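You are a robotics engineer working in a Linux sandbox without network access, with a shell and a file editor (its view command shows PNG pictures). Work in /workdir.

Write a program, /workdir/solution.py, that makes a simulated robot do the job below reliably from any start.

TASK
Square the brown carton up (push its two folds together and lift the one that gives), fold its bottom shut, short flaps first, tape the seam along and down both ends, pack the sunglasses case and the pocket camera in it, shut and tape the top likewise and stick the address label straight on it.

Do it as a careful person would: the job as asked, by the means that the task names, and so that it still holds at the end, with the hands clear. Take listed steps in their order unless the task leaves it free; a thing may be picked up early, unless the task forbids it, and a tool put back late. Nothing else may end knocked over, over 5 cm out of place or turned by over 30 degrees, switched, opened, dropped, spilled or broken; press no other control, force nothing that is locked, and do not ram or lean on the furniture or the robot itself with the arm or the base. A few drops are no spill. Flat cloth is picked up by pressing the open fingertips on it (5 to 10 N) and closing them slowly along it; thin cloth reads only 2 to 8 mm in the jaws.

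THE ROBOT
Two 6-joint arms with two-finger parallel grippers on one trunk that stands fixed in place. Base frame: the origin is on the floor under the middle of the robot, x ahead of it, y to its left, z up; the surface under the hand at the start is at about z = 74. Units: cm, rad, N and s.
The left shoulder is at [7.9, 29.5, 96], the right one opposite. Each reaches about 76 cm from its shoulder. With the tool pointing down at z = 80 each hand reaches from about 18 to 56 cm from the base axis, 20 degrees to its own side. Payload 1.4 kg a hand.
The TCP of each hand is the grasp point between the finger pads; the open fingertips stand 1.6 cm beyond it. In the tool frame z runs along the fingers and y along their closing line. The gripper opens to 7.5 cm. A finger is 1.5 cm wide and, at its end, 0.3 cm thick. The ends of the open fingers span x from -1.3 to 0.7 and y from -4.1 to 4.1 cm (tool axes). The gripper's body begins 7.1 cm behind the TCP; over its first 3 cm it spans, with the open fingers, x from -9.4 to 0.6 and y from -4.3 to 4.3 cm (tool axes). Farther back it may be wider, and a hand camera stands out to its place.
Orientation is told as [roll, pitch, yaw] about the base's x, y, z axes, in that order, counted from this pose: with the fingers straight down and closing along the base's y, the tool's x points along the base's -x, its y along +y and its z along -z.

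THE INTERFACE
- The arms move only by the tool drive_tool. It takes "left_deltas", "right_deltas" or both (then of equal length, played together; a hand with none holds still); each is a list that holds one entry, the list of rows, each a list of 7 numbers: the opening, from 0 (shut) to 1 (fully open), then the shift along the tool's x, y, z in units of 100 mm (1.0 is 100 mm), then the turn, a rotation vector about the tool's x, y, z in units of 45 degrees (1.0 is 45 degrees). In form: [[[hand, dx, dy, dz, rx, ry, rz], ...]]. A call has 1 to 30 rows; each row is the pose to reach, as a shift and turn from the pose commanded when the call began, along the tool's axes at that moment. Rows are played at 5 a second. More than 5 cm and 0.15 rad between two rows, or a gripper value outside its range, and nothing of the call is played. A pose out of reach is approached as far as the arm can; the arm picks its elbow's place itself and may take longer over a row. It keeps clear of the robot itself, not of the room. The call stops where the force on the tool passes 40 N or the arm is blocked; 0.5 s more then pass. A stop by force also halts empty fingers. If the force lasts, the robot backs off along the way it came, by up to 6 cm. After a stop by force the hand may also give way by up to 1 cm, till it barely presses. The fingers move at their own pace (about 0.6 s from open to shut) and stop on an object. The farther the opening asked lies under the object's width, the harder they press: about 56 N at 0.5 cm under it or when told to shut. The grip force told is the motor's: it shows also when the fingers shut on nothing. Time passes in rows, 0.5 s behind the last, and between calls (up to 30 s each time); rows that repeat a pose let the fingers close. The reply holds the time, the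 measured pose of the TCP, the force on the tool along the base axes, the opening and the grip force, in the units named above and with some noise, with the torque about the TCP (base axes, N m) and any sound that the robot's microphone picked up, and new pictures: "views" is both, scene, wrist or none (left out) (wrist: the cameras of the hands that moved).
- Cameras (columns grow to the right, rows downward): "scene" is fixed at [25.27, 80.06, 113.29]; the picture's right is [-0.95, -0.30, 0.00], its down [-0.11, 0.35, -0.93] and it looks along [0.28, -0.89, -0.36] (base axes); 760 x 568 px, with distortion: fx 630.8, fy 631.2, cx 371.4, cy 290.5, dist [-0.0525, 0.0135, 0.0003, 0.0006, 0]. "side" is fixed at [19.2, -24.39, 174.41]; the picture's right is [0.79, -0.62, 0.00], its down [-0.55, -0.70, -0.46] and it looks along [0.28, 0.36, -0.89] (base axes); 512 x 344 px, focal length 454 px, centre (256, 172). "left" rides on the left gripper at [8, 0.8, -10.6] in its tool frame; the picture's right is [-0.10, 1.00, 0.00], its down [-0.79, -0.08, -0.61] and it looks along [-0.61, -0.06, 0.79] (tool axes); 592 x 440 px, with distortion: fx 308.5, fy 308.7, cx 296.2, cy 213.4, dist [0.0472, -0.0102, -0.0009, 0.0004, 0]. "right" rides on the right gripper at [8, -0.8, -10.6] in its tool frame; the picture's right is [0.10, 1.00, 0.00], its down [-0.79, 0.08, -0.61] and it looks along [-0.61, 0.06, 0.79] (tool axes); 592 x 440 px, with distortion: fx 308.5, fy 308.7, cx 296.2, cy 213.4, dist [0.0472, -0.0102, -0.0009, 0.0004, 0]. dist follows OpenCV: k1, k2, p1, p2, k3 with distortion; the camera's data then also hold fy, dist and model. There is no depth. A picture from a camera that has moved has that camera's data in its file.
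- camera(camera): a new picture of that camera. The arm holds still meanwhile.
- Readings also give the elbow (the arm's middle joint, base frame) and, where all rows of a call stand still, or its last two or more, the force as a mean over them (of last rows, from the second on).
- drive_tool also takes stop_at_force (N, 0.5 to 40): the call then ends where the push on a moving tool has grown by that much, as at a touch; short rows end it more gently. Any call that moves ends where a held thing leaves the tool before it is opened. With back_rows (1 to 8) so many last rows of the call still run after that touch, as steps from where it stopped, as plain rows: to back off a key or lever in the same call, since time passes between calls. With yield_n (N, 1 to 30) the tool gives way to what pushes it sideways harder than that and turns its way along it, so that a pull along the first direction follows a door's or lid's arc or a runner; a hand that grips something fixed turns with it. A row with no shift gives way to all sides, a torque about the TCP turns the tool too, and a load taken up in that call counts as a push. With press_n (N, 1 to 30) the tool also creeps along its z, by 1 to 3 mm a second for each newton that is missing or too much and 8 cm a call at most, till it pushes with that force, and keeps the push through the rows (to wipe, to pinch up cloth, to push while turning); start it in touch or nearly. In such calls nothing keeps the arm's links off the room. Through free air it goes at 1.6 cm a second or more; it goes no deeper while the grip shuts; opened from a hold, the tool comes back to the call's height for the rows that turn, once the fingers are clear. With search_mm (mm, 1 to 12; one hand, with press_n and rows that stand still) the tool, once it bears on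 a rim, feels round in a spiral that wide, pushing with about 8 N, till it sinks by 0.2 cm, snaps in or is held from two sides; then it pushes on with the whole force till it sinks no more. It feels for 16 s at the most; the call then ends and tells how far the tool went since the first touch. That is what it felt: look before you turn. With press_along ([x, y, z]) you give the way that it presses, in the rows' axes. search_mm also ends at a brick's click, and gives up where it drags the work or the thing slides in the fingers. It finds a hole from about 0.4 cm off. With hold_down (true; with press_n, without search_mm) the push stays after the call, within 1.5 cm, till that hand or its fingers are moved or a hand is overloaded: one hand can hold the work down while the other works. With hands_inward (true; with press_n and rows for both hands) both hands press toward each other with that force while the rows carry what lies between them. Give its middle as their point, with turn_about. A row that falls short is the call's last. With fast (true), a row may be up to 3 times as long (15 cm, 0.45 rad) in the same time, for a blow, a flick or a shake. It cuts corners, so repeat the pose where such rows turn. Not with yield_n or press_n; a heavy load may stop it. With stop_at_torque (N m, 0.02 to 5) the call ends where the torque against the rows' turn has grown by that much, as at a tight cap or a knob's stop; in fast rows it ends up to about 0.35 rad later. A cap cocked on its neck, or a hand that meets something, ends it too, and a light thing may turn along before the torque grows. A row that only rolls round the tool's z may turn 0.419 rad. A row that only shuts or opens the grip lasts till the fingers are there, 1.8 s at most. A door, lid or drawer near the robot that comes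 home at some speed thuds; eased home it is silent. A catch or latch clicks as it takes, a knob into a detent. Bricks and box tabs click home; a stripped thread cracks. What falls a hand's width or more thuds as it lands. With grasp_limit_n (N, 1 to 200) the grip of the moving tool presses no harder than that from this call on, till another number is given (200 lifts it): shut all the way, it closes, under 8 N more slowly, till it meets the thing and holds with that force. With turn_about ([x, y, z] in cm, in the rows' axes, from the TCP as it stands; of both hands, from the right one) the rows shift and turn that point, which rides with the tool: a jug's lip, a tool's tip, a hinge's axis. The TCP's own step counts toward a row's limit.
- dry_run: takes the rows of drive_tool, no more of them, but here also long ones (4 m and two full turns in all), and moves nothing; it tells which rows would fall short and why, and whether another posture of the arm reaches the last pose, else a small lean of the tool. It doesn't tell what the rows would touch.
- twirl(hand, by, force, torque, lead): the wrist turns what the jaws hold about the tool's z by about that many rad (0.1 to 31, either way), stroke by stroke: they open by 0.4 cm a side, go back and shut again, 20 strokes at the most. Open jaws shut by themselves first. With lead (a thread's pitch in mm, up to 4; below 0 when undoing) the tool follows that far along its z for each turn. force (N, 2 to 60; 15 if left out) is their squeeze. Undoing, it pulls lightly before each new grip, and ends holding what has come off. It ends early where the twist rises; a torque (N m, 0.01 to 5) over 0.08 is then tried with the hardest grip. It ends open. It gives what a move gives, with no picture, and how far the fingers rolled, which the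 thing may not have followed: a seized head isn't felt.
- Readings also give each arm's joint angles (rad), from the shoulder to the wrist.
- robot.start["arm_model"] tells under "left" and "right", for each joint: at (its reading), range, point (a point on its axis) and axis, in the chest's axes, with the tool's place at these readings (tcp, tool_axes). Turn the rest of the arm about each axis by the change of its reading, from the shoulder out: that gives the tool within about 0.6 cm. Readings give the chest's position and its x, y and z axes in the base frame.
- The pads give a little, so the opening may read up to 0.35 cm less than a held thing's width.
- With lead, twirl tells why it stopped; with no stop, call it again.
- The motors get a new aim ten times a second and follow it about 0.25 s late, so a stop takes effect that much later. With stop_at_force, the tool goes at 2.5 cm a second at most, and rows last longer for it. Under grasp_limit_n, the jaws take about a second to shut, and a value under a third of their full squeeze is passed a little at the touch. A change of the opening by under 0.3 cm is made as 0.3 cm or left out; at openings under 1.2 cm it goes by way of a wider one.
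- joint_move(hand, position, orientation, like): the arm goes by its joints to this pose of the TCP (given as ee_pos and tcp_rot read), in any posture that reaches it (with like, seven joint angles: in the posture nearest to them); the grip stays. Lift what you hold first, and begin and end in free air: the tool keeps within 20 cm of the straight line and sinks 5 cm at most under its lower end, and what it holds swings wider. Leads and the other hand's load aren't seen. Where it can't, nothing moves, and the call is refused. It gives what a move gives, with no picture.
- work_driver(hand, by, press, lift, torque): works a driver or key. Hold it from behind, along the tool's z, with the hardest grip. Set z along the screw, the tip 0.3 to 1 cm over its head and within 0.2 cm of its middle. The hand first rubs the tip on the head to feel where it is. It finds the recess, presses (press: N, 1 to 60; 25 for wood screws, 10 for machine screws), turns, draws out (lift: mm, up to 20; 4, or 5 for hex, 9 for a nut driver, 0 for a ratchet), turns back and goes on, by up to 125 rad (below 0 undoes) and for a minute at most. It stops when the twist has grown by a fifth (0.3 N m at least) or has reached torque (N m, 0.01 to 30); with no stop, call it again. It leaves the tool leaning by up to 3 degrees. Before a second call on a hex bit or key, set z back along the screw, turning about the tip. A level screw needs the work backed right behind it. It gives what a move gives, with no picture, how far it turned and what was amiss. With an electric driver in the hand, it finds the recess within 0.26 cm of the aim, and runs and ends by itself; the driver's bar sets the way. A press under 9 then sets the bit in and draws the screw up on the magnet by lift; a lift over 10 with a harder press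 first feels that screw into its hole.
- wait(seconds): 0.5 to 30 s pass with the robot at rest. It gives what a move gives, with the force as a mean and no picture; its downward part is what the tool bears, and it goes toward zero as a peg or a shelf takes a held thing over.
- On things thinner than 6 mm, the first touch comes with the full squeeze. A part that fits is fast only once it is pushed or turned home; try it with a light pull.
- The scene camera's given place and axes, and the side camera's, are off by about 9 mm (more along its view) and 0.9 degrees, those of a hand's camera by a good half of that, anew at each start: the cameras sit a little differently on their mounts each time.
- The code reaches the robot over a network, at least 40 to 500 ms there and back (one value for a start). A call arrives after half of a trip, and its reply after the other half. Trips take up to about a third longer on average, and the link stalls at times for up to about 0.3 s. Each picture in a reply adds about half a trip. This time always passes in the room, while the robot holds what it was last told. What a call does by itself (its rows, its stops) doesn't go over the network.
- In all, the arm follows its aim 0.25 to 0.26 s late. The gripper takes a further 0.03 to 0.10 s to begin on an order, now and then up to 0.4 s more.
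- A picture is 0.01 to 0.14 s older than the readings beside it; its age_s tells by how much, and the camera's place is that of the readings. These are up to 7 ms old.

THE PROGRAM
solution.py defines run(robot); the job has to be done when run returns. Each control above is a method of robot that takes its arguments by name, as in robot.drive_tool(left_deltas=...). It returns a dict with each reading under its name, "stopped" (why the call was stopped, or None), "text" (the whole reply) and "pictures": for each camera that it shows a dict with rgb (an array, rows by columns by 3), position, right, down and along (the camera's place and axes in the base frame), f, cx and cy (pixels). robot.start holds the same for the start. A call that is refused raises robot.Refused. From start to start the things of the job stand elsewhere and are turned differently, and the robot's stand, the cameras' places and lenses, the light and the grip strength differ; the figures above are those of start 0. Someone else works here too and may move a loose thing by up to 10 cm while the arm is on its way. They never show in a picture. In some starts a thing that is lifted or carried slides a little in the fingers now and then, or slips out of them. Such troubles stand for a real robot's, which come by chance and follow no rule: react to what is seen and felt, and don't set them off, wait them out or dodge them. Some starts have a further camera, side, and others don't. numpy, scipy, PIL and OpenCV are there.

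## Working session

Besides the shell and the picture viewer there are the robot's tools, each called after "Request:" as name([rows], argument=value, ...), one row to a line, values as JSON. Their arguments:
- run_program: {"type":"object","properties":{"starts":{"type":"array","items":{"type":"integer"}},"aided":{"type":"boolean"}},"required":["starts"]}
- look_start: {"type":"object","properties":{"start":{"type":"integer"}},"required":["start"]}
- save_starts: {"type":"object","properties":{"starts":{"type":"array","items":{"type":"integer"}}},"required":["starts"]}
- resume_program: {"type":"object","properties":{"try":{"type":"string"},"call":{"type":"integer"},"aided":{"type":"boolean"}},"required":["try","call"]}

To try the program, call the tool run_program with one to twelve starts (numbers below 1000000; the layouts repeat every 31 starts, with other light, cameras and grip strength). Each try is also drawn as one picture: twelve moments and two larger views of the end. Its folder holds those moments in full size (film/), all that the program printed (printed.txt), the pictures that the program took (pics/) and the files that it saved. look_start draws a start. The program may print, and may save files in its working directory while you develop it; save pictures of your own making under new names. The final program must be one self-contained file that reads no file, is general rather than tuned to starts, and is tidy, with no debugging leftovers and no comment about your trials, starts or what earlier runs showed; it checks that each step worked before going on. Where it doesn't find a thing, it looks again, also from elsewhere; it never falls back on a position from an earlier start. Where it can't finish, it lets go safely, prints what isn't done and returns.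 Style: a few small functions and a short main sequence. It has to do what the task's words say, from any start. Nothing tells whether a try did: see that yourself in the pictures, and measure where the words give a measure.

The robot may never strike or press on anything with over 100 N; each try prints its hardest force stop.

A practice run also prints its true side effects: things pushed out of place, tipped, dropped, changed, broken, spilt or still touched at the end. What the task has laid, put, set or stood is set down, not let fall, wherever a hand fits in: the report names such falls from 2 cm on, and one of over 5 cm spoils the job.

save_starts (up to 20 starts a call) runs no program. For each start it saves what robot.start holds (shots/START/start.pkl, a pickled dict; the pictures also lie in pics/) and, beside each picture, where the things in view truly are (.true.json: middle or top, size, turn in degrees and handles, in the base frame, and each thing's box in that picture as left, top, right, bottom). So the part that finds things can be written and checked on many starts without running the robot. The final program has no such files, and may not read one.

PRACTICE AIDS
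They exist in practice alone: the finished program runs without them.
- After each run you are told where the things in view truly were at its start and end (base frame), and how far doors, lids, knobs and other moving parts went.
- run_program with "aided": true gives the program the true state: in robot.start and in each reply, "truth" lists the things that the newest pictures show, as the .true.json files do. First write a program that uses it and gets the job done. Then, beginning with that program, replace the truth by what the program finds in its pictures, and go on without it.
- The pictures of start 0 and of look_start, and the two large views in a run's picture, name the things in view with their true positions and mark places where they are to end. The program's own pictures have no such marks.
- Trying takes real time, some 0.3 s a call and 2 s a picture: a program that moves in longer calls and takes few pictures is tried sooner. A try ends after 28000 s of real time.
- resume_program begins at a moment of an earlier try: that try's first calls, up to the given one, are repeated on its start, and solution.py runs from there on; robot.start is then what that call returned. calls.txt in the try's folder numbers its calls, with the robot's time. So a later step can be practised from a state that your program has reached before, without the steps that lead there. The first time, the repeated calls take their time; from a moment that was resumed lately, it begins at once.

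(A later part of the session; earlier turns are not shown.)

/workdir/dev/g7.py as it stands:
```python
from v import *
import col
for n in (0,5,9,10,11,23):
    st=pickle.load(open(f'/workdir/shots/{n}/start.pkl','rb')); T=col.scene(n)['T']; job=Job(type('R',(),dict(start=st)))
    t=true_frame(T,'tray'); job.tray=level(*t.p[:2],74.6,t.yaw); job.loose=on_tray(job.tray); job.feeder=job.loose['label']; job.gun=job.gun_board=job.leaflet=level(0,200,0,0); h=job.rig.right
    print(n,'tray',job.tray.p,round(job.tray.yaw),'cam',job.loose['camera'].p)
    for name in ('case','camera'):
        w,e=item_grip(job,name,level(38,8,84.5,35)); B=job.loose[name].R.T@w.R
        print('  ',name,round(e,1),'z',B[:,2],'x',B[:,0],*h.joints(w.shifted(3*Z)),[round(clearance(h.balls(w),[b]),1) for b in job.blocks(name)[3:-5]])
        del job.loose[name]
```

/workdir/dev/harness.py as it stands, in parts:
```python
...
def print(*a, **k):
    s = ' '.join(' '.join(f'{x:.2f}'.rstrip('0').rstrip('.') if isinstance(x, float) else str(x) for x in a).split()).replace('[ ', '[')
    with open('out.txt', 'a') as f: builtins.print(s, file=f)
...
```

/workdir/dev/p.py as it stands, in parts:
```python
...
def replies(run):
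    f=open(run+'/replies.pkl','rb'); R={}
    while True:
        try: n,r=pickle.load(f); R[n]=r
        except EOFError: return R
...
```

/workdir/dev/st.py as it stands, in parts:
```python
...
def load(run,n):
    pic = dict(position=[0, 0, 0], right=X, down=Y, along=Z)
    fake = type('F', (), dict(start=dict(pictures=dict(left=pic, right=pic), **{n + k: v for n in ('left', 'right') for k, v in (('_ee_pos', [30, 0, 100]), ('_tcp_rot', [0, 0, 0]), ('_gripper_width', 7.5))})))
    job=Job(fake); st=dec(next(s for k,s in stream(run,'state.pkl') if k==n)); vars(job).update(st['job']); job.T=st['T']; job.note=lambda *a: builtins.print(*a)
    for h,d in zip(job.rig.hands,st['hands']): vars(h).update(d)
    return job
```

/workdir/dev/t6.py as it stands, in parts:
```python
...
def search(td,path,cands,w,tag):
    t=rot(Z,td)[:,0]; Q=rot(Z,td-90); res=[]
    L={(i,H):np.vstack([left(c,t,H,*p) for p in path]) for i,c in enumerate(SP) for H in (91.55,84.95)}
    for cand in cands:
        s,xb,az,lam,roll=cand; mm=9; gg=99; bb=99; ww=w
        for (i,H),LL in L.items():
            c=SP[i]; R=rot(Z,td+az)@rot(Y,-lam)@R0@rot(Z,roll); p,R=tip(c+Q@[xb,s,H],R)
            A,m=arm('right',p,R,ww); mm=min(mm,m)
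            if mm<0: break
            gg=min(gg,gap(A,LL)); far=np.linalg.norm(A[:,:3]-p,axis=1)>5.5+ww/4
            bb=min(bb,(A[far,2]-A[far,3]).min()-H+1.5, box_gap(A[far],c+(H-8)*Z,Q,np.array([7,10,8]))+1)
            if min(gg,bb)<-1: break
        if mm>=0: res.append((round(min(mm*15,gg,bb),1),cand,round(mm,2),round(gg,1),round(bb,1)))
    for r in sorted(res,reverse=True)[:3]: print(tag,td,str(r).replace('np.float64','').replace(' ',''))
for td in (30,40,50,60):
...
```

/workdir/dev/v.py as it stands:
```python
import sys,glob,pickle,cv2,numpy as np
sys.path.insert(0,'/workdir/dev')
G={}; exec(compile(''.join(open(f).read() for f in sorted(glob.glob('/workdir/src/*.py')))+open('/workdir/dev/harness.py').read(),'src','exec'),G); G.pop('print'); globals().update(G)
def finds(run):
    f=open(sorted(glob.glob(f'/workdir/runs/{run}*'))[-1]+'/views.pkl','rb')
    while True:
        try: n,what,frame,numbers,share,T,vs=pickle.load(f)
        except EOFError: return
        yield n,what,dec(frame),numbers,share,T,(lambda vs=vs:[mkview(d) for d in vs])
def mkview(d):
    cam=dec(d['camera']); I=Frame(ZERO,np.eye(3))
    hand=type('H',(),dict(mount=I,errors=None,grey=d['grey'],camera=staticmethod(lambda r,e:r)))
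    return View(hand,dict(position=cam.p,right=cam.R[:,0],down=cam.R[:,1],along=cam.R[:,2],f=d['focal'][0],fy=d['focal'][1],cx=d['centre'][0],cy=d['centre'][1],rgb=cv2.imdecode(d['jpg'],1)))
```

```bash
cd /workdir && for d in runs/07[0-4]*; do if grep -q "gripped\|pack:" $d/out.txt; then echo "# $d"; grep -E "gripped|pack:|released|slid" $d/out.txt | sed 's/ C\[.*//' | cut -c1-110; fi; done; cd dev; python3 g7.py 2>&1 | sed 's/np.float64//g'
```

```text
# runs/073_start31
[149] released L[45.2 35.9 88.1]e[0.2 0.6 0.9] R[42.7 8.5 86.9]e[0.4 0.2 0.6]
[290] gun gripped L[44.9 44.4 75.5]e[0.2 0.2 0.3]w2.18
[297] gun released L[40.6 54.3 82.1]e[0.2 -0. 0.6]
[315] gun gripped L[40.5 54.3 75.3]e[0.1 0.2 0.4]w2.18
[361] gun released L[40.3 54.4 82.1]e[0.3 0. 0.6] R[31.9 -3.5 107.1]e[-0.1 -0.2 0. ]
[379] gun gripped L[40.4 54.4 75.6]e[0.1 0.1 0.1]w2.18
[427] gun released L[40.3 54.3 82.1]e[0.1 0.2 0.6] R[32.4 -3.2 107.2]e[-0. 0.1 -0.1]
[445] gun gripped L[40.4 54.2 75.6]e[-0. 0.1 0.1]w2.18
[463] gun released L[38.3 56.3 79.7]e[2. -1.9 3. ] R[34.2 -2.1 106.9]e[0.1 0. 0.2]
tape_seam: the tape gun has slid in the jaws
[481] gun gripped L[41.2 53.3 75.7]e[-0.1 0.1 0. ]w2.18
[531] gun released L[40.8 53.3 81.9]e[0.3 0.1 0.8] R[35. -1.9 107.1]e[-0.2 0.2 -0. ]
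# runs/073_start39
[122] released L[49.1 36.7 88.6]e[-0. 0.2 0.4] R[44.8 9.4 87.2]e[0.1 0.1 0.3]
[270] gun gripped L[49.2 46.4 75.6]e[-0.1 -0. 0.1]w2.18
[276] gun released L[44.8 55.6 81.9]e[0.2 -0.1 0.9]
[294] gun gripped L[44.7 56.2 75.7]e[-0.1 0. -0. ]w2.18
[342] gun released L[44.5 56.1 81.7]e[0.2 0.2 1. ] R[37.7 3.2 107.1]e[-0.1 0.2 0. ]
[360] gun gripped L[44.8 56.1 75.9]e[-0. -0.1 -0.2]w2.18
[446] gun released L[44.6 56.3 82.2]e[0.2 -0.2 0.5]
[468] gun gripped L[44.9 55.9 75.8]e[-0. 0.1 -0.1]w2.18
[520] gun released L[44.3 55.6 82. ]e[0.5 0.3 0.7] R[27.3 3. 107.1]e[-0.3 -0.2 -0. ]
[546] gun gripped L[45.1 55.5 75.8]e[-0.1 0.2 -0.1]w2.18
[633] gun released L[44.8 55.4 82.3]e[0.2 0.3 0.4]
# runs/073_start53
[112] released L[43.9 32.9 88.9]e[0.1 0.2 0.1] R[33.4 7.3 87.3]e[0.1 0. 0.2]
[269] gun gripped L[31.2 42.2 75.7]e[0. 0. 0.]w2.18
[275] gun released L[27.2 51.2 82.2]e[0.1 0. 0.5]
[293] gun gripped L[27.1 51.4 75.8]e[0. 0. -0.1]w2.18
[377] gun released L[26.8 51.1 82.3]e[0.4 0.4 0.4]
[453] gripped [41.9, -22.8, 77.1] R[41.8 -23.3 76.5]e[0.2 0.1 0.2]w5.17
[464] released [35.4, 2.0, 76.6] R[35.6 1.7 76.7]e[-0.1 -0.1 -0.2]
[466] slid [31.8, -0.4, 76.6] R[34.7 1.1 80. ]e[0. -0. 0.3]
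[481] gripped [49.8, -19.3, 76.9] R[49.8 -20. 75.9]e[-0.3 0. 0.2]w5.58
[492] released [37.9, 4.1, 76.4] R[38.2 3.7 76.7]e[-0.1 -0.3 -0.8]
[648] gun gripped L[26.7 51.4 75.7]e[0.2 0.1 0. ]w2.18
[702] gun released L[26.4 51.6 81.9]e[0.5 -0.2 0.8] R[29.9 -10.1 100.5]e[-0.1 0.1 0.1]
[724] gun gripped L[27. 51.2 75.5]e[0.1 -0. 0.2]w2.18
[778] gun released L[26.1 51.2 81.6]e[1. -0. 1.1] R[30.4 -9.3 100.6]e[-0.1 0.3 0. ]
[796] gun gripped L[27.2 50.9 75.5]e[-0. 0.1 0.2]w2.18
[886] gun released L[26.7 50.7 82.2]e[0.4 0.3 0.5]
[909] gun gripped L[27. 50.9 75.7]e[0. 0.2 -0. ]w2.18
[962] gun released L[26.8 51.1 82.3]e[0.1 0.1 0.4]
# runs/073_start56
[122] released L[32.6 26.4 88.8]e[0.1 0.2 0.2] R[32.1 -1.2 87.4]e[-0.5 -0.1 0.1]
[270] gun gripped L[35.7 31. 75.7]e[0.1 -0. 0.1]w2.18
[276] gun released L[31.6 39.6 82.2]e[0.4 0.1 0.5]
[294] gun gripped L[31.6 39.7 75.8]e[-0. -0. -0.1]w2.18
[381] gun released L[31.3 39.6 82.1]e[0.3 0.1 0.6]
[457] gripped [52.7, -28.2, 77.1] R[51.7 -28.8 76.7]e[-0.1 -0. 0. ]w5.17
[468] released [36.2, 2.5, 76.6] R[35.5 2.2 76.9]e[-0.1 -0.2 -0.3]
[470] slid [32.5, -0.1, 76.6] R[34.5 1.4 80.1]e[0.1 -0. 0.2]
[485] gripped [60.8, -28.0, 76.9] R[59.9 -28.7 76.3]e[-0.1 -0.1 -0. ]w5.78
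[496] released [38.9, 4.5, 76.4] R[38.2 4.2 77. ]e[-0.2 -0.5 -1.1]
[651] gun gripped L[31.3 39.4 75.6]e[0.1 0. 0.1]w2.18
[742] gun released L[31.2 39.3 82.2]e[0.2 0.2 0.5]
[763] gun gripped L[31.2 39.3 75.8]e[-0. -0. -0.1]w2.18
[823] gun released L[30.7 39.6 82.4]e[0.4 -0.2 0.3]
[840] gun gripped L[31. 38.5 75.7]e[-0.2 0.2 -0. ]w2.18
[847] gun released L[35.7 30.9 82.2]e[0.1 0.1 0.5]
# runs/074_start31
[119] released L[44.6 36.5 88.8]e[0. 0.2 0.2] R[44.4 8.9 87.1]e[0.2 -0. 0.4]
[262] gun gripped L[45. 44.5 75.7]e[0.2 0.1 0.1]w2.18
[285] gun gripped L[41.3 54.2 75.7]e[0.1 -0.1 0. ]w2.18
[292] gun released L[40.5 54. 82.4]e[0.3 0.2 0.3]
[310] gun gripped L[40.5 54.5 75.5]e[0.1 0. 0.2]w2.18
[397] gun released L[39.9 54.4 81.1]e[0.6 0.2 1.6]
pack: the fingers did not get round the case
pack: the case has been moved
pack: the case has been moved
pack: the case has been moved
# runs/074_start39
[122] released L[49.4 36.8 88.5]e[0.1 0.2 0.5] R[44.8 9.6 87.2]e[0.1 0. 0.3]
[269] gun gripped L[49.3 46.5 75.7]e[-0.2 -0.1 0.1]w2.18
[276] gun released L[44.7 55.6 81.9]e[0.4 -0.1 0.9]
[294] gun gripped L[44.5 56.2 75.9]e[-0.1 -0.2 -0.2]w2.18
[381] gun released L[44.2 55.6 81.9]e[0.3 0.4 0.8]
[460] gripped [49.9, -12.2, 77.1] R[50.9 -12.1 76.4]e[0. -0. 0.3]w5.17
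[470] released [39.4, 13.1, 76.6] R[40.7 13.5 76.9]e[-0.2 -0.2 -0.4]
[472] slid [36.0, 10.7, 76.6] R[39.8 12.9 80.2]e[-0.1 -0.2 0.1]
[487] gripped [41.8, -12.4, 76.9] R[42.7 -12.2 76.1]e[-0. -0.1 0. ]w5.59
[498] released [42.4, 15.2, 76.4] R[43.5 15.8 77. ]e[-0.5 -0.7 -1.1]
[667] gun gripped L[44.8 55.9 75.8]e[-0.1 -0.1 -0.1]w2.18
[756] gun released L[44.5 55.7 81.8]e[0.1 0.2 0.9]
[775] gun gripped L[45. 55.7 75.9]e[-0.2 -0.2 -0.2]w2.18
[782] gun released L[48.8 46.4 82.2]e[0.2 -0. 0.5]
# runs/074_start40
[110] released L[45.8 28.5 88.7]e[0.2 0.2 0.3] R[48.3 1.1 87.1]e[-0.1 -0.1 0.3]
[257] gun gripped L[37.6 36.1 75.9]e[0.2 0.1 -0.1]w2.18
[265] gun released L[33.3 45.8 82.3]e[0.2 -0. 0.4]
[283] gun gripped L[33.4 45.9 75.5]e[0.1 0.1 0.2]w2.18
[347] gun released L[33. 45.8 82.3]e[0.5 0.2 0.4] R[43.2 -3.1 91.4]e[0.3 0.2 0.2]
[366] gun gripped L[33.6 45.3 75.5]e[0.1 0.1 0.2]w2.18
[423] gun released L[33.3 45.3 81.9]e[0.3 0.1 0.8]
[502] gripped [58.5, -26.9, 77.1] R[58.1 -26.6 76.8]e[0.1 -0.1 -0.1]w5.2
[513] released [35.4, 2.2, 76.6] R[34.9 2.7 76.8]e[-0. -0.2 -0.3]
[515] slid [31.8, -0.3, 76.6] R[34. 2. 80.1]e[0.1 0. 0.3]
pack: the camera has been moved
[550] gripped [58.7, -24.2, 76.9] R[58.2 -24.1 75.5]e[-0. -0.1 0.6]w5.59
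[561] released [38.2, 4.4, 76.4] R[37.7 4.5 76.8]e[-0.2 -0.5 -0.9]
[725] gun gripped L[34.4 44.4 75.5]e[0.1 0.1 0.2]w2.18
[814] gun released L[34.2 44.1 82.2]e[0.4 0.3 0.5]
[837] gun gripped L[34.9 43.5 75.8]e[0. 0. -0.1]w2.18
[845] gun released L[37.5 36.2 82.2]e[0.3 0.1 0.5]
# runs/074_start41
[148] released L[42.8 36.7 88.3]e[0.1 0.5 0.7] R[43.1 9.1 86.7]e[0.4 0.2 0.8]
[293] gun gripped L[48.2 44.1 75.6]e[-0. 0.1 0.1]w2.19
[299] gun released L[43.9 53.1 81.9]e[0.2 0.2 0.8]
[317] gun gripped L[43.7 53.8 75.7]e[-0.1 -0. -0. ]w2.19
[403] gun released L[43.3 53.5 81.8]e[0.4 0.2 0.9]
[482] gripped [56.9, -15.2, 77.1] R[56. -16.3 76.5]e[0.2 0.3 0.2]w5.18
pack: the case did not go down into the carton
[515] gripped [57.1, -13.4, 77.1] R[56.7 -14.3 77.1]e[-0.3 -0.4 -0.3]w5.4
pack: the case did not go down into the carton
[547] gripped [57.1, -11.9, 77.3] R[56.7 -12.7 77.5]e[-0.4 -0.4 -0.5]w5.51
pack: the case did not go down into the carton
[585] gripped [59.0, -11.4, 77.1] R[58.5 -12.2 76.9]e[0. 0.1 0.3]w5.97
pack: the case is not in the jaws
# runs/074_start53
[128] released L[45.1 31.8 88.7]e[-0.1 0.1 0.3] R[33.3 6.7 87.3]e[0. -0.1 0.2]
[272] gun gripped L[31.2 42.3 75.8]e[-0. -0.1 -0. ]w2.18
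[278] gun released L[27.1 51.1 82.2]e[0.2 0.2 0.5]
[296] gun gripped L[27. 51.3 75.5]e[0.1 0.1 0.2]w2.18
[383] gun released L[26.9 51.3 82.1]e[0.2 0.1 0.6]
[462] gripped [42.0, -22.8, 77.1] R[41.9 -23.3 76.6]e[0. 0. 0.1]w5.17
[472] released [35.4, 2.3, 76.6] R[35.7 2. 76.8]e[-0.2 -0.1 -0.2]
[474] slid [31.8, -0.2, 76.6] R[34.8 1.3 80.1]e[-0. 0.1 0.3]
[489] gripped [49.9, -19.3, 76.9] R[49.8 -20. 76.2]e[-0.3 -0.1 -0.1]w5.58
[500] released [37.9, 4.5, 76.4] R[38.3 4.1 76.8]e[-0.2 -0.5 -0.9]
[662] gun gripped L[26.9 51.5 75.7]e[-0. 0.1 0. ]w2.18
[714] gun released L[26.6 51.3 82.1]e[0.2 0.3 0.6] R[38.6 -5.7 79.5]e[2.6 2.6 5.6]
tape_seam: the fingertips slid off the flaps
[733] gun gripped L[26.5 51.5 75.6]e[0.2 0.1 0.1]w2.18
[791] gun released L[26.6 51.5 82.1]e[0.1 0.1 0.6]
[810] gun gripped L[26.7 51.4 75.7]e[0.1 -0. 0. ]w2.18
[817] gun released L[30.7 42. 82.2]e[0.4 0.2 0.5]
# runs/074_start54
[117] released L[40.8 31.5 88.8]e[0.2 0. 0.2] R[36. 4.2 87.2]e[0. -0. 0.3]
[265] gun gripped L[45.6 46.2 75.5]e[0. 0. 0.2]w2.2
[272] gun released L[41.2 55.4 81.8]e[0.3 0.2 1. ]
[290] gun gripped L[41.2 55.8 75.5]e[0. 0. 0.2]w2.2
[375] gun released L[40.6 55.6 81.7]e[0.6 0.2 1. ]
pack: the fingers did not get round the case
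pack: the fingers did not get round the case
pack: the fingers did not get round the case
pack: the fingers did not get round the case
# runs/074_start55
[123] released L[38.3 31.6 88.7]e[-0. 0.2 0.3] R[38.1 4. 87.3]e[0. 0. 0.2]
[270] gun gripped L[34.1 38.7 75.7]e[-0. 0. 0.]w2.18
[276] gun released L[29.8 47.7 82.1]e[0.3 0.2 0.6]
[294] gun gripped L[29.8 48.3 75.6]e[0. 0. 0.1]w2.18
[382] gun released L[29.5 48.1 82.1]e[0.3 0.3 0.6]
[461] gripped [49.8, -22.1, 77.1] R[48.8 -22.8 76.7]e[-0.1 0. 0. ]w5.18
[471] released [36.4, 2.3, 76.6] R[35.8 1.7 76.8]e[0. -0.1 -0.2]
[473] slid [32.9, -0.2, 76.6] R[34.8 1.2 80.1]e[0.2 -0.1 0.2]
pack: the fingers did not get round the camera
[506] gripped [51.9, -22.5, 76.9] R[50.9 -23.2 76.2]e[0.1 -0. -0.1]w5.58
[516] released [39.3, 4.0, 76.4] R[38.6 3.5 76.7]e[-0.1 -0.2 -0.8]
[683] gun gripped L[29.9 48.1 75.6]e[0. 0. 0.1]w2.18
[771] gun released L[29.7 47.8 82.1]e[0.2 0.3 0.6]
[790] gun gripped L[30.3 47.5 75.6]e[0.1 -0.1 0.1]w2.18
[796] gun released L[33.7 38.6 82.1]e[0.4 0.1 0.6]
# runs/074_start56
[135] released L[33.8 25.4 88.8]e[0.1 0.3 0.2] R[28.9 -1.6 87.5]e[-0.2 -0. 0. ]
[307] gun gripped L[35.7 30.9 75.7]e[0.1 0. 0. ]w2.18
[314] gun released L[31.5 39.5 82.2]e[0.4 0.1 0.5]
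[332] gun gripped L[31.4 39.6 75.6]e[0.1 0.1 0.1]w2.18
[418] gun released L[31.3 39.5 82.2]e[0.2 0.2 0.5]
[497] gripped [52.6, -28.2, 77.1] R[51.5 -29.1 76.6]e[-0. 0.2 0.1]w5.17
pack: stopped in row 6 (right hand): the held thing left the tool; the commanded pose is now the measured one
[518] gripped [53.2, -28.6, 77.1] R[52.1 -29.2 77. ]e[-0.2 0.1 -0.3]w5.19
[529] released [36.2, 3.3, 76.6] R[35.5 2.8 77.1]e[-0.3 -0.5 -0.6]
[531] slid [32.0, 0.4, 76.6] R[34.3 1.6 79.8]e[0.1 0.1 0.6]
[546] gripped [60.6, -28.0, 76.9] R[59.8 -28.8 76.3]e[-0. -0. -0.1]w5.76
[557] released [38.5, 4.7, 76.4] R[38. 4.3 76.8]e[-0.2 -0.4 -0.9]
[710] gun gripped L[31.6 39. 75.7]e[0.1 -0. 0. ]w2.18
[796] gun released L[31.3 38.9 82.2]e[0.4 0. 0.5]
[815] gun gripped L[31.6 38.7 75.6]e[0.1 0. 0.1]w2.18
[822] gun released L[35.6 30.8 82.2]e[0.2 0.1 0.5]
0 tray [ 59.72 -14.67  74.6 ] -174 cam [ 72.45 -13.33  76.9 ]
   case -1.1 z [-0.26 -0.34 -0.9 ] x [-0.09  0.94 -0.33] [13.99 75.24  9.71 76.45 17.62 81.94] 0.7400177330895303 [(1.1), (0.5), (1.5), (-0.3)]
   camera -2.0 z [-0.6   0.34 -0.72] x [-0.22 -0.94 -0.26] [ 17.48  79.16  12.21  52.59 -27.09 -99.86] 1.1703277788926698 [(5.7), (5.0), (2.7)]
5 tray [ 44.57 -19.34  74.6 ] -164 cam [ 56.88 -15.81  76.9 ]
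   case 1.6 z [-0.   -0.22 -0.97] x [-0.   -0.97  0.22] [  4.86  49.91  61.39  71.25  12.75 -78.57] 28.91971503746541 [(3.3), (2.6), (0.9), (1.0)]
   camera 1.4 z [-0.14 -0.22 -0.96] x [ 0.03 -0.97  0.22] [  6.19  63.83  36.29  74.24  14.17 -79.98] 10.263789965250567 [(10.1), (9.4), (6.9)]
9 tray [ 53.64 -26.17  74.6 ] 172 cam [ 66.32 -27.96  76.9 ]
   case 1.6 z [-0.   -0.22 -0.97] x [-0.   -0.97  0.22] [ -5.72  65.74  31.09  82.64  12.99 -92.34] 7.550167037231603 [(3.3), (2.6), (0.9), (1.0)]
   camera 0.5 z [-0.27 -0.22 -0.94] x [ 0.06 -0.97  0.22] [ -5.8   76.15  13.15  74.23  12.38 -92.17] 1.3573154177548474 [(9.1), (8.4), (5.9)]
10 tray [ 56.98 -19.6   74.6 ] -89 cam [56.76 -6.8  76.9 ]
   case 0.3 z [ 0.    0.34 -0.94] x [-0.   -0.94 -0.34] [ 16.94  56.18  46.18  58.35  -5.39 -15.02] 16.534324339848183 [(3.6), (3.0), (0.9), (1.1)]
   camera 0.3 z [ 0.    0.34 -0.94] x [-0.   -0.94 -0.34] [ 25.45  67.43  25.76  68.48  -8.14 -23.14] 5.191752127699374 [(11.3), (10.6), (8.1)]
11 tray [ 55.46 -23.79  74.6 ] -93 cam [ 56.13 -11.01  76.9 ]
   case 0.6 z [ 0.    0.19 -0.98] x [-0.   -0.98 -0.19] [ 11.9   61.61  34.94  72.82  -2.81 -14.64] 9.518483019344217 [(3.7), (3.1), (1.0), (1.1)]
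   camera 0.5 z [-0.14  0.19 -0.97] x [-0.03 -0.98 -0.19] [ 17.83  68.37  23.31  75.18   3.43 -22.  ] 4.254594349569942 [(10.1), (9.4), (6.9)]
23 tray [ 52.23 -17.99  74.6 ] -166 cam [ 64.65 -14.89  76.9 ]
   case 0.8 z [-0.14  0.22 -0.96] x [0.03 0.97 0.22] [ 24.01  61.62  39.2   73.59 -14.19  79.78] 11.961383923250708 [(2.1), (1.5), (1.1), (0.2)]
   camera -0.3 z [-0.38  0.34 -0.86] x [-0.14 -0.94 -0.31] [ 16.58  62.96  37.43  56.5  -21.03 -92.52] 10.91452655374772 [(7.5), (6.8), (4.5)]
```

```bash
cd /workdir && cat > dev/ti <<'E'
#!/usr/bin/env python3
# ti run n0 n1 hand thing : one hand and one thing per call
import sys,glob,pickle,numpy as np
np.set_printoptions(precision=1,suppress=True)
run=sorted(glob.glob('/workdir/runs/'+sys.argv[1]+'*'))[-1]; f=open(run+'/replies.pkl','rb'); T={}; h=sys.argv[4]
while True:
    try: n,r=pickle.load(f)
    except EOFError: break
    new={t['name']:t for t in r.get('truth') or []}; T.update(new)
    if int(sys.argv[2])<=n<=int(sys.argv[3]) and 'left_ee_pos' in r:
        print(n,f"t{r['clock']:.0f}",f"{np.array(r[h+'_ee_pos'])}F{np.array(r[h+'_contact_force']).round().astype(int)}w{r[h+'_gripper_width']:.2f}",*[f"{T[k]['centre']}y{T[k]['yaw']:.0f}t{T[k].get('tilt')}".replace(' ','')+'?'*(k not in new) for p in sys.argv[5:] for k in sorted(T,key=len) if k.endswith(p)],r.get('heard') or '',(r.get('stopped') or '')[:70])
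E
chmod +x dev/ti; dev/ti 074_start56 495 499 right case; echo; dev/ti 074_start40 524 532 right camera; echo;  dev/ti 074_start55 483 488 right camera; echo; dev/ti 074_start31 260 272 left gun; sed -n '/^def drag_to/,/^def seam_gapes/p' src/c_steps.py
```

```text
496 t789 [ 52.7 -29.1  78.6]F[0 0 0]w7.50 [52.4,-28.2,77.1]y91t0  
497 t791 [ 52.7 -29.1  78.3]F[0 0 0]w5.17 [52.6,-28.2,77.1]y91t0  
498 t792 [ 52.7 -29.1  78.3]F[1 0 0]w5.17 [52.6,-28.2,77.1]y91t0  
499 t795 [ 52.4 -28.9  89.7]F[-4  0  0]w1.41 [52.8,-28.6,77.1]y90t0  stopped in row 6 (right hand): the held thing left the tool; the comma

525 t995 [ 43.  -22.6 108.3]F[-1 -1 -1]w7.49 [66.3,-28.0,76.9]y82t0  
526 t997 [ 43.  -22.6 108.3]F[ 0  0 -1]w7.49 [66.3,-28.0,76.9]y82t0  
528 t1000 [ 23.3 -16.4 108.3]F[1 0 2]w7.49 [66.3,-28.0,76.9]y82t0  
529 t1004 [ 65.5 -28.3  99.1]F[-6 -1 -2]w7.49 [66.3,-28.0,76.9]y82t0  
530 t1006 [ 65.8 -28.2  84.8]F[-2  0 -1]w7.49 [61.6,-25.7,76.9]y81t0  
532 t1008 [ 65.8 -28.2  84.8]F[-2 -1  0]w7.49 [58.4,-24.2,76.9]y81t0  

483 t819 [ 22.8 -15.5 108.7]F[1 0 2]w7.49 [56.9,-18.6,76.9]y116t0  
484 t822 [ 56.  -19.3 100.3]F[-4  0 -2]w7.49 [56.9,-18.6,76.9]y116t0  
485 t824 [ 57.  -19.4  85.8]F[-4 -1  0]w7.49 [56.9,-18.6,76.9]y116t0  
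487 t826 [ 57.2 -19.4  80.4]F[-3 -2  7]w7.49 [51.6,-22.6,76.9]y114t0  
488 t828 [ 57.2 -19.4  80.4]F[ 1 -2  6]w7.49 [51.6,-22.6,76.9]y114t0  

261 t450 [45.1 44.3 77.3]F[1 1 0]w5.44 [51.2,46.6,78.1]y6t0  
262 t451 [45.  44.3 77.1]F[-2  0  0]w2.18 [51.2,46.6,78.1]y6t0  
263 t452 [45.  44.3 77.1]F[-1  0  0]w2.18 [51.2,46.6,78.1]y6t0  
264 t455 [41.6 54.  78.9]F[ 0  0 -3]w2.18 [46.6,49.5,78.3]y-55t2  
265 t456 [41.6 54.1 78.9]F[-1  0  0]w2.18 [46.6,49.5,78.3]y-55t1  
266 t457 [41.6 54.2 78.8]F[1 0 4]w2.18 [46.6,49.5,78.2]y-56t2  
267 t458 [41.6 54.2 78.7]F[ 2 -1  6]w2.18 [46.5,49.5,78.3]y-56t2  
268 t459 [41.5 54.3 78.6]F[ 1 -2 17]w2.18 [46.5,49.5,78.3]y-56t3  
269 t460 [41.2 54.5 76.9]F[-1  0  1]w4.77 [46.4,49.5,78.1]y-57t0  stopped in row 1 (left hand): the force on the tool passed its limit a
270 t461 [41.4 54.5 77. ]F[-1  0  0]w5.47 [46.4,49.5,78.1]y-57t0  
271 t463 [41.7 54.8 77.2]F[0 0 0]w7.46 [46.4,49.5,78.1]y-57t0  
272 t464 [41.7 54.8 77.2]F[1 1 1]w7.46 [46.4,49.5,78.1]y-57t0  
def drag_to(job, spot, near_enough=1.5):
    """Slide the open carton to a spot by one of its long flaps."""
    hand, box = job.rig.right, job.find_upright()
    goal = spot.moved(z=box.p[2] - TABLE)
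    if box.near(goal, near_enough, 7):
        return

    def path(back, lean):
        start, end = (flap_grip(frame.moved(-back, 0, -HIGH / 2), lean, -2) for frame in (box, goal))
        return [start.shifted(5 * Z), start, end.shifted(0.2 * Z), end.shifted(5 * Z)]
    options = itertools.product((0, SHORT + BOARD), (35, 45, 55, 25, 15))
    over, start, end, free = path(*easiest(options, lambda *option: hand.ease(path(*option))))
    approach(job, {hand: over.jaws(5)})
    hand.move(start, step=2, hold=1)
    hand.set_jaws(0, grasp_limit_n=20)
    expect(hand.holds(0.5, 0.4), "the flap is not in the jaws")
    hand.move(end, step=2, hold=1)
    hand.set_jaws(3.5)
    hand.move(free)
    withdraw(job, hand)
    job.carton = goal
    expect(job.find_upright().near(goal, 3, 10), "the carton did not get to its place")


def seam_gapes(view, box):
```

```bash
cd /workdir && cat src/b1_sight.py
```

```text
# ---------------------------------------------------------------- seeing

# Each colour is a line between two shades (log red/green, log blue/green), a width, and a range of log brightness against the table's.
COLOURS = {"card": ((0.20, -0.42), (0.38, -0.80), 0.19, -1.7, 1), "tape": ((0.38, -0.74), (0.72, -1.60), 0.22, -2.2, 1),
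           "red": ((0.60, 0.10), (1.30, 0.25), 0.35, -2.6, 1), "blue": ((-0.35, 0.36), (-0.65, 0.60), 0.27, -2.0, 1),
           "green": ((-0.18, -0.03), (-0.36, -0.10), 0.13, -1.7, 1), "white": ((-0.03, 0.06), (0.06, -0.12), 0.16, -0.25, 1),
           "dark": ((0.0, 0.06), (0.05, -0.08), 0.10, -5, -0.35)}
FINGERS = np.array([(0, 440), (0, 320), (185, 155), (235, 155), (235, 325), (345, 325), (345, 150), (400, 150), (592, 320), (592, 440)])


def soft(value):
    """A smooth step from 0 to 1 where the value turns positive."""
    return 0.5 + 0.5 * np.tanh(value)


def sample(image, pixels):
    """The values of an image at pixels (column, row), and 0 outside it."""
    return map_coordinates(image, (pixels[..., 1], pixels[..., 0]), order=1)


class Part(NamedTuple):
    """A convex piece of a thing."""
    colour: str
    corners: np.ndarray


def corners_of(parts):
    return np.vstack([part.corners for part in parts])


class Edges(NamedTuple):
    """Points on an outline, as mixes of the parts' corners, and where a picture shows them."""
    mix: np.ndarray
    normal: np.ndarray
    pixel: np.ndarray
    weight: np.ndarray
    in_sight: np.ndarray

    def misses(self, view, corners):
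        return ((view.project(self.mix @ corners) - self.pixel) * self.normal).sum(1) * self.weight

    def agreeing(self, view, corners):
        """Which share of the outline lies on the edges, if enough of it is in sight."""
        hits = (self.weight > 0) & (abs(self.misses(view, corners)) < 1.6)
        return hits @ self.in_sight / max(self.in_sight.sum(), 0.6 * len(hits), 1)


class View:
    """A picture from a hand's camera, free of distortion and of colour cast, with the place it was taken from."""

    def __init__(self, hand, picture):
        self.hand, self.reading = hand, camera_frame(picture).child(hand.mount.inverse())
        self.camera, self.maps = hand.camera(self.reading, hand.errors), {}
        self.focal, self.centre = vec(picture["f"], picture.get("fy", picture["f"])), vec(picture["cx"], picture["cy"])
        lens = np.column_stack([np.diag(self.focal), self.centre]).tolist() + [[0, 0, 1]]
        self.rgb = cv2.undistort(np.asarray(picture["rgb"], np.uint8), np.array(lens), vec(*picture.get("dist", [0] * 5)))
        levels = np.log(cv2.GaussianBlur(self.rgb.astype(np.float32), (0, 0), 0.7) + 3)
        shade, light = levels[..., ::2] - levels[..., 1:2], levels[..., 1]
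        if hand.grey is None:
            pale = (light > np.percentile(light, 60)) & (np.abs(shade).max(2) < 0.25)
            hand.grey = np.median(shade[pale], 0), np.median(light[pale])
        self.shade, self.light = shade - hand.grey[0], light - hand.grey[1]
        fingers = cv2.fillPoly(np.zeros(light.shape, np.uint8), [FINGERS], 1) & (self.light < -0.6)
        self.clear = cv2.erode(np.float32(self.rgb.any(2) & ~fingers.astype(bool)), np.ones((5, 5)))

    def likeness(self, colour):
        if colour not in self.maps:
            a, b, width, darkest, lightest = map(np.float32, COLOURS[colour])
            share = ((self.shade - a) @ (b - a) / ((b - a) @ (b - a))).clip(0, 1)
            off = np.linalg.norm(self.shade - a - share[..., None] * (b - a), axis=2)
            likeness = soft(3 - 3 * off / width) * soft(6 * (self.light - darkest)) * soft(6 * (lightest - self.light))
            printed = colour == "white"
            self.maps[colour] = cv2.morphologyEx(likeness, cv2.MORPH_CLOSE, np.ones((7, 7))) if printed else likeness
        return self.maps[colour]

    def project(self, points):
        local = self.camera.local(points)
        return self.centre + self.focal * local[..., :2] / local[..., 2:].clip(1.5)

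    def share(self, colour, points):
        """How many of the points show a colour, and how many are in sight."""
        pixels = self.project(points)
        in_sight = sample(self.clear, pixels)
        return vec((sample(self.likeness(colour), pixels) * in_sight).sum(), in_sight.sum())

    def outline(self, parts, colour, spacing):
        """Points along the outline of the parts of a colour, as mixes of corners, and their outward normals."""
        corners, mixes, normals, first = corners_of(parts), [], [], 0
        pixels, single, covered = self.project(corners), np.eye(len(corners)), np.zeros(self.light.shape, np.uint8)
        for part in parts:
            if part.colour == colour:
                ring = first + cv2.convexHull(np.float32(pixels[first:first + len(part.corners)]), returnPoints=False)[:, 0]
                cv2.fillConvexPoly(covered, np.int32(16 * pixels[ring]), 1, shift=4)
                for a, b in zip(ring, np.roll(ring, -1)):
                    count = int(norm(corners[b] - corners[a]) / spacing + 0.7)
                    shares = (np.arange(count)[:, None] + 0.5) / max(count, 1)
                    mixes.append((1 - shares) * single[a] + shares * single[b])
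                    normals += [unit((pixels[b] - pixels[a])[::-1] * (1, -1))] * count
            first += len(part.corners)
        mix, normal = np.vstack(mixes), np.reshape(normals, (-1, 2))
        outer = sample(np.float32(covered), self.project(mix @ corners) + 2.5 * normal) < 0.3
        return mix[outer], normal[outer]

    def agreement(self, parts, shifts):
        """For each shift of the parts, how much of their outline has their colour inside it and not outside."""
        total = 0
        for colour in {part.colour for part in parts}:
            mix, normal = self.outline(parts, colour, 1.6)
            pixels, likeness = self.project(mix @ corners_of(parts) + shifts[:, None]), cv2.blur(self.likeness(colour), (5, 5))
            inside, outside = sample(likeness, pixels - 6 * normal), sample(likeness, pixels + 6 * normal)
            total = total + ((inside * (1.3 - outside) - 0.3) * sample(self.clear, pixels + 6 * normal)).sum(1)
        return total

    def edges(self, parts, reach):
        """Where, within some pixels of the parts' outline, their colour ends."""
        found, steps = [], np.arange(-reach - 2, reach + 2.1, 0.5)
        for colour in {part.colour for part in parts}:
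            mix, normal = self.outline(parts, colour, 0.7)
            pixel, offsets = self.project(mix @ corners_of(parts)), steps[4:-4]
            inside, clear = (sample(image, pixel[:, None] + steps[:, None] * normal[:, None]) for image in (self.likeness(colour), self.clear))
            fall = (inside[:, :-8] - inside[:, 8:]).clip(0) * clear[:, 8:]
            best = (fall * np.exp(-0.5 * (offsets / reach) ** 2)).argmax(1)
            slope = (inside[:, 3:-5] - inside[:, 5:-3]).clip(0) * (abs(offsets - offsets[best, None]) <= 2) + 1e-9
            strength = fall[np.arange(len(best)), best]
            found.append((mix, normal, pixel + (slope @ offsets / slope.sum(1))[:, None] * normal, strength * (strength > 0.35), clear.min(1)))
        return Edges(*map(np.concatenate, zip(*found)))


def solve(misses, start, guess, spread, scale, rounds=2):
    """The numbers that make the misses least, keeping within about spread of the guess and making light of misses over scale."""
    numbers, spread = np.array(start, float), np.array(spread, float)
    for _ in range(rounds):
        now, step = misses(numbers), np.zeros(len(numbers))
        slopes = np.column_stack([(misses(numbers + 1e-3 * change) - now) * 1e3 for change in np.diag(spread)])
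        for _ in range(4):
            trust = slopes.T / (scale ** 2 + (now + slopes @ step) ** 2)
            step = -np.linalg.solve(trust @ slopes + np.eye(len(step)), trust @ now + (numbers - guess) / spread)
        numbers = numbers + step * spread
    return numbers


def fit(scene, guess, spread, views, reaches=(12, 8, 5, 3, 3)):
    """Change a scene's numbers until its outline lies on the edges in the views. Tells them, and which share of it does in each view."""
    numbers = guess
    for reach in reaches:
        edges = [view.edges(scene(numbers), reach) for view in views]

        def misses(trial):
            corners = corners_of(scene(trial))
            return np.concatenate([found.misses(view, corners) for found, view in zip(edges, views)])
        numbers = solve(misses, numbers, guess, spread, reach / 4)
    corners = corners_of(scene(numbers))
    return numbers, vec(*(found.agreeing(view, corners) for found, view in zip(edges, views)))


def search(model, guess, views, span, turns, shapes=((),)):
    """The frame within a span of the guess, turned by one of the turns, and the shape with which a model agrees best with the views."""
    shifts = np.array(list(itertools.product(np.arange(-span, span + 0.1), np.arange(-span, span + 0.1), [0])))
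    options = list(itertools.product(map(guess.turned, turns), shapes))
    scores = np.array([sum(view.agreement(model(frame, *shape), shifts) for view in views) for frame, shape in options])
    option, shift = np.unravel_index(scores.argmax(), scores.shape)
    frame, shape = options[option]
    return Frame(frame.p + shifts[shift], frame.R), shape


def locate(model, guess, views, span=11, turns=range(-30, 31, 6), shapes=((),), slack=()):
    """Where a thing stands level near a guess, its shape's numbers, and how much of its outline the best view shows there."""
    def place(numbers):
        return level(*numbers[:2], guess.p[2], numbers[2])
    rough, shape = search(model, guess, views, span, turns, shapes)
    numbers, shares = fit(lambda numbers: model(place(numbers), *numbers[3:]), np.r_[rough.p[:2], rough.yaw, shape], np.r_[1, 1, 3, slack], views)
    return place(numbers), numbers[3:], shares.max()
```

```bash
cd /workdir && dev/sv 0.8 074_start31:493 074_start31:497 074_start31:510 074_start54:469 074_start54:485 074_start41:480; cat src/d_taping.py | sed -n 1,110p
```

```text
# ---------------------------------------------------------------- the tape gun

GUN_AXES = DOWN @ turn(Z, 180)    # in the hand that tapes with it
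ROLLER_IN_HAND = GUN_AXES.T @ (ROLLER - HANDLE)
ON_TOP, ON_WALL = -6.5 * Z, 5.5 * Y    # the roller's push


def handle_grip(gun, lean=None):
    """The grip for taping, or with a lean the one turned the other way round, for shifting the gun."""
    R = gun.R @ (GUN_AXES if lean is None else tool(0, lean))
    return Way(gun.at(*HANDLE) + R @ FINGERTIP, R, 0)


def grip_gun(job, grip):
    hand = job.rig.left
    approach(job, {hand: grip.shifted(7 * Z).jaws(5.5)}, 98)
    job.expect_unmoved(hand, "tape gun", job.gun)
    hand.move(grip.jaws(5.5), step=2, hold=1)
    expect(norm(hand.miss()) < 1.2, "the fingers did not get round the tape gun's handle")
    hand.set_jaws(0, grasp_limit_n=200)
    job.note("gun gripped")
    expect(hand.holds(2.2, 0.4), "the tape gun is not in the jaws")
    hand.work_with(load=GUN_WEIGHT, load_at=grip.R.T @ (job.gun.at(1.2) - grip.p) + FINGERTIP)


def release_gun(job, grip):
    hand = job.rig.left
    hand.settle(grip.shifted(0.8 * Z))
    hand.work_with()
    hand.move(grip, step=1, hold=1)
    hand.set_jaws(5.5)
    hand.move(hand.way.shifted(7 * Z))
    job.note("gun released")
    withdraw(job, hand)


def shift_gun(job, goal):
    hand, gun = job.rig.left, job.gun
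    lean, = easiest([(10,), (20,), (30,), (40,)], lambda lean: hand.ease([handle_grip(gun, lean), handle_grip(goal, lean)]))
    grip_gun(job, handle_grip(gun, lean))
    hand.move(*(handle_grip(place, lean).shifted(1.2 * Z) for place in (gun, goal)), step=2)
    job.gun = goal
    release_gun(job, handle_grip(goal, lean))
    expect(job.find_gun().near(goal, 2.5, 10), "the tape gun did not get to its place")


def turn_gun(job):
    """Turn the gun on its board so that the hand can take it for taping."""
    def place(angle, nearer):
        R = turn(Z, angle)
        return Frame(vec(*job.gun_board.at(3.4 - nearer, 1)[:2], GUN_HEIGHT) - R @ ROLL, R)
    options = itertools.product((-55, -62, -70), (6, 9, 12, 3))
    gun = job.find_gun()
    job.gun_home = job.gun_home or gun
    shift_gun(job, place(*easiest(options, lambda *option: job.rig.left.ease([handle_grip(place(*option))]))))


def return_gun(job):
    job.find_gun()
    shift_gun(job, job.gun_home)


def gun_way(box, along, height, slope, push=ZERO):
    """The roller's middle over the seam, with the handle leading at a slope. Heights count from the shut flaps."""
    forward, up = vec(0, -cosd(slope), -sind(slope)), vec(0, -sind(slope), cosd(slope))
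    R = box.R @ np.column_stack([forward, up, -X]) @ GUN_AXES
    return Way(box.at(0, along, height + 0.45), R, 0, box.R @ push)


def gun_ready(box):
    return gun_way(box, 14, 7, 38)


@contextlib.contextmanager
def holding_gun(job):
    """The left hand has the gun ready beyond the carton, and lays it back whatever happens."""
    hand, grip = job.rig.left, handle_grip(job.find_gun())
    grip_gun(job, grip)
    try:
        hand.move(grip.shifted(10 * Z), step=2)
        hand.work_with(ROLLER_IN_HAND, hand.load, hand.load_at)
        job.rig.travel({hand: gun_ready(job.carton.moved(-8))})
        yield
    finally:
        if hand.holds(2.2, 0.8) or MOCK:
            beside = gun_ready(job.carton.moved(-8))
            hand.back_off((beside.p - hand.p) * Z)
            hand.move(beside)
            hand.work_with(FINGERTIP, hand.load, hand.load_at)
            job.rig.travel({hand: grip.shifted(10 * Z)})
            release_gun(job, grip)
        hand.work_with()


def line_up(job):
    """See where the seam runs, and how far the gun has sagged sideways in the jaws."""
    def gun(numbers):
        return Frame(hand.tcp, hand.R @ GUN_AXES).child(nudge(numbers)).moved(*-HANDLE)
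    hand = job.rig.left
    hand.settle(gun_ready(job.carton))
    view = look_along_seam(job)
    numbers, (share,) = fit(lambda numbers: tape_parts(gun(numbers)), vec(0, -1, 0, 0, 2, 0), (0.5, 0.5, 0.5, 1, 3, 1), [view], (16, 12, 8, 5, 3))
    job.seen("tape", gun(numbers), (), share, [view], tape_parts)
    expect(share > 0.4, "the tape gun has slid in the jaws")
    sag = (gun(numbers).at(*ROLLER) - hand.p) @ hand.R[:, 2]
    hand.work_with(hand.point + sag * Z, hand.load, hand.load_at)
    job.note("sag", sag, numbers)
```

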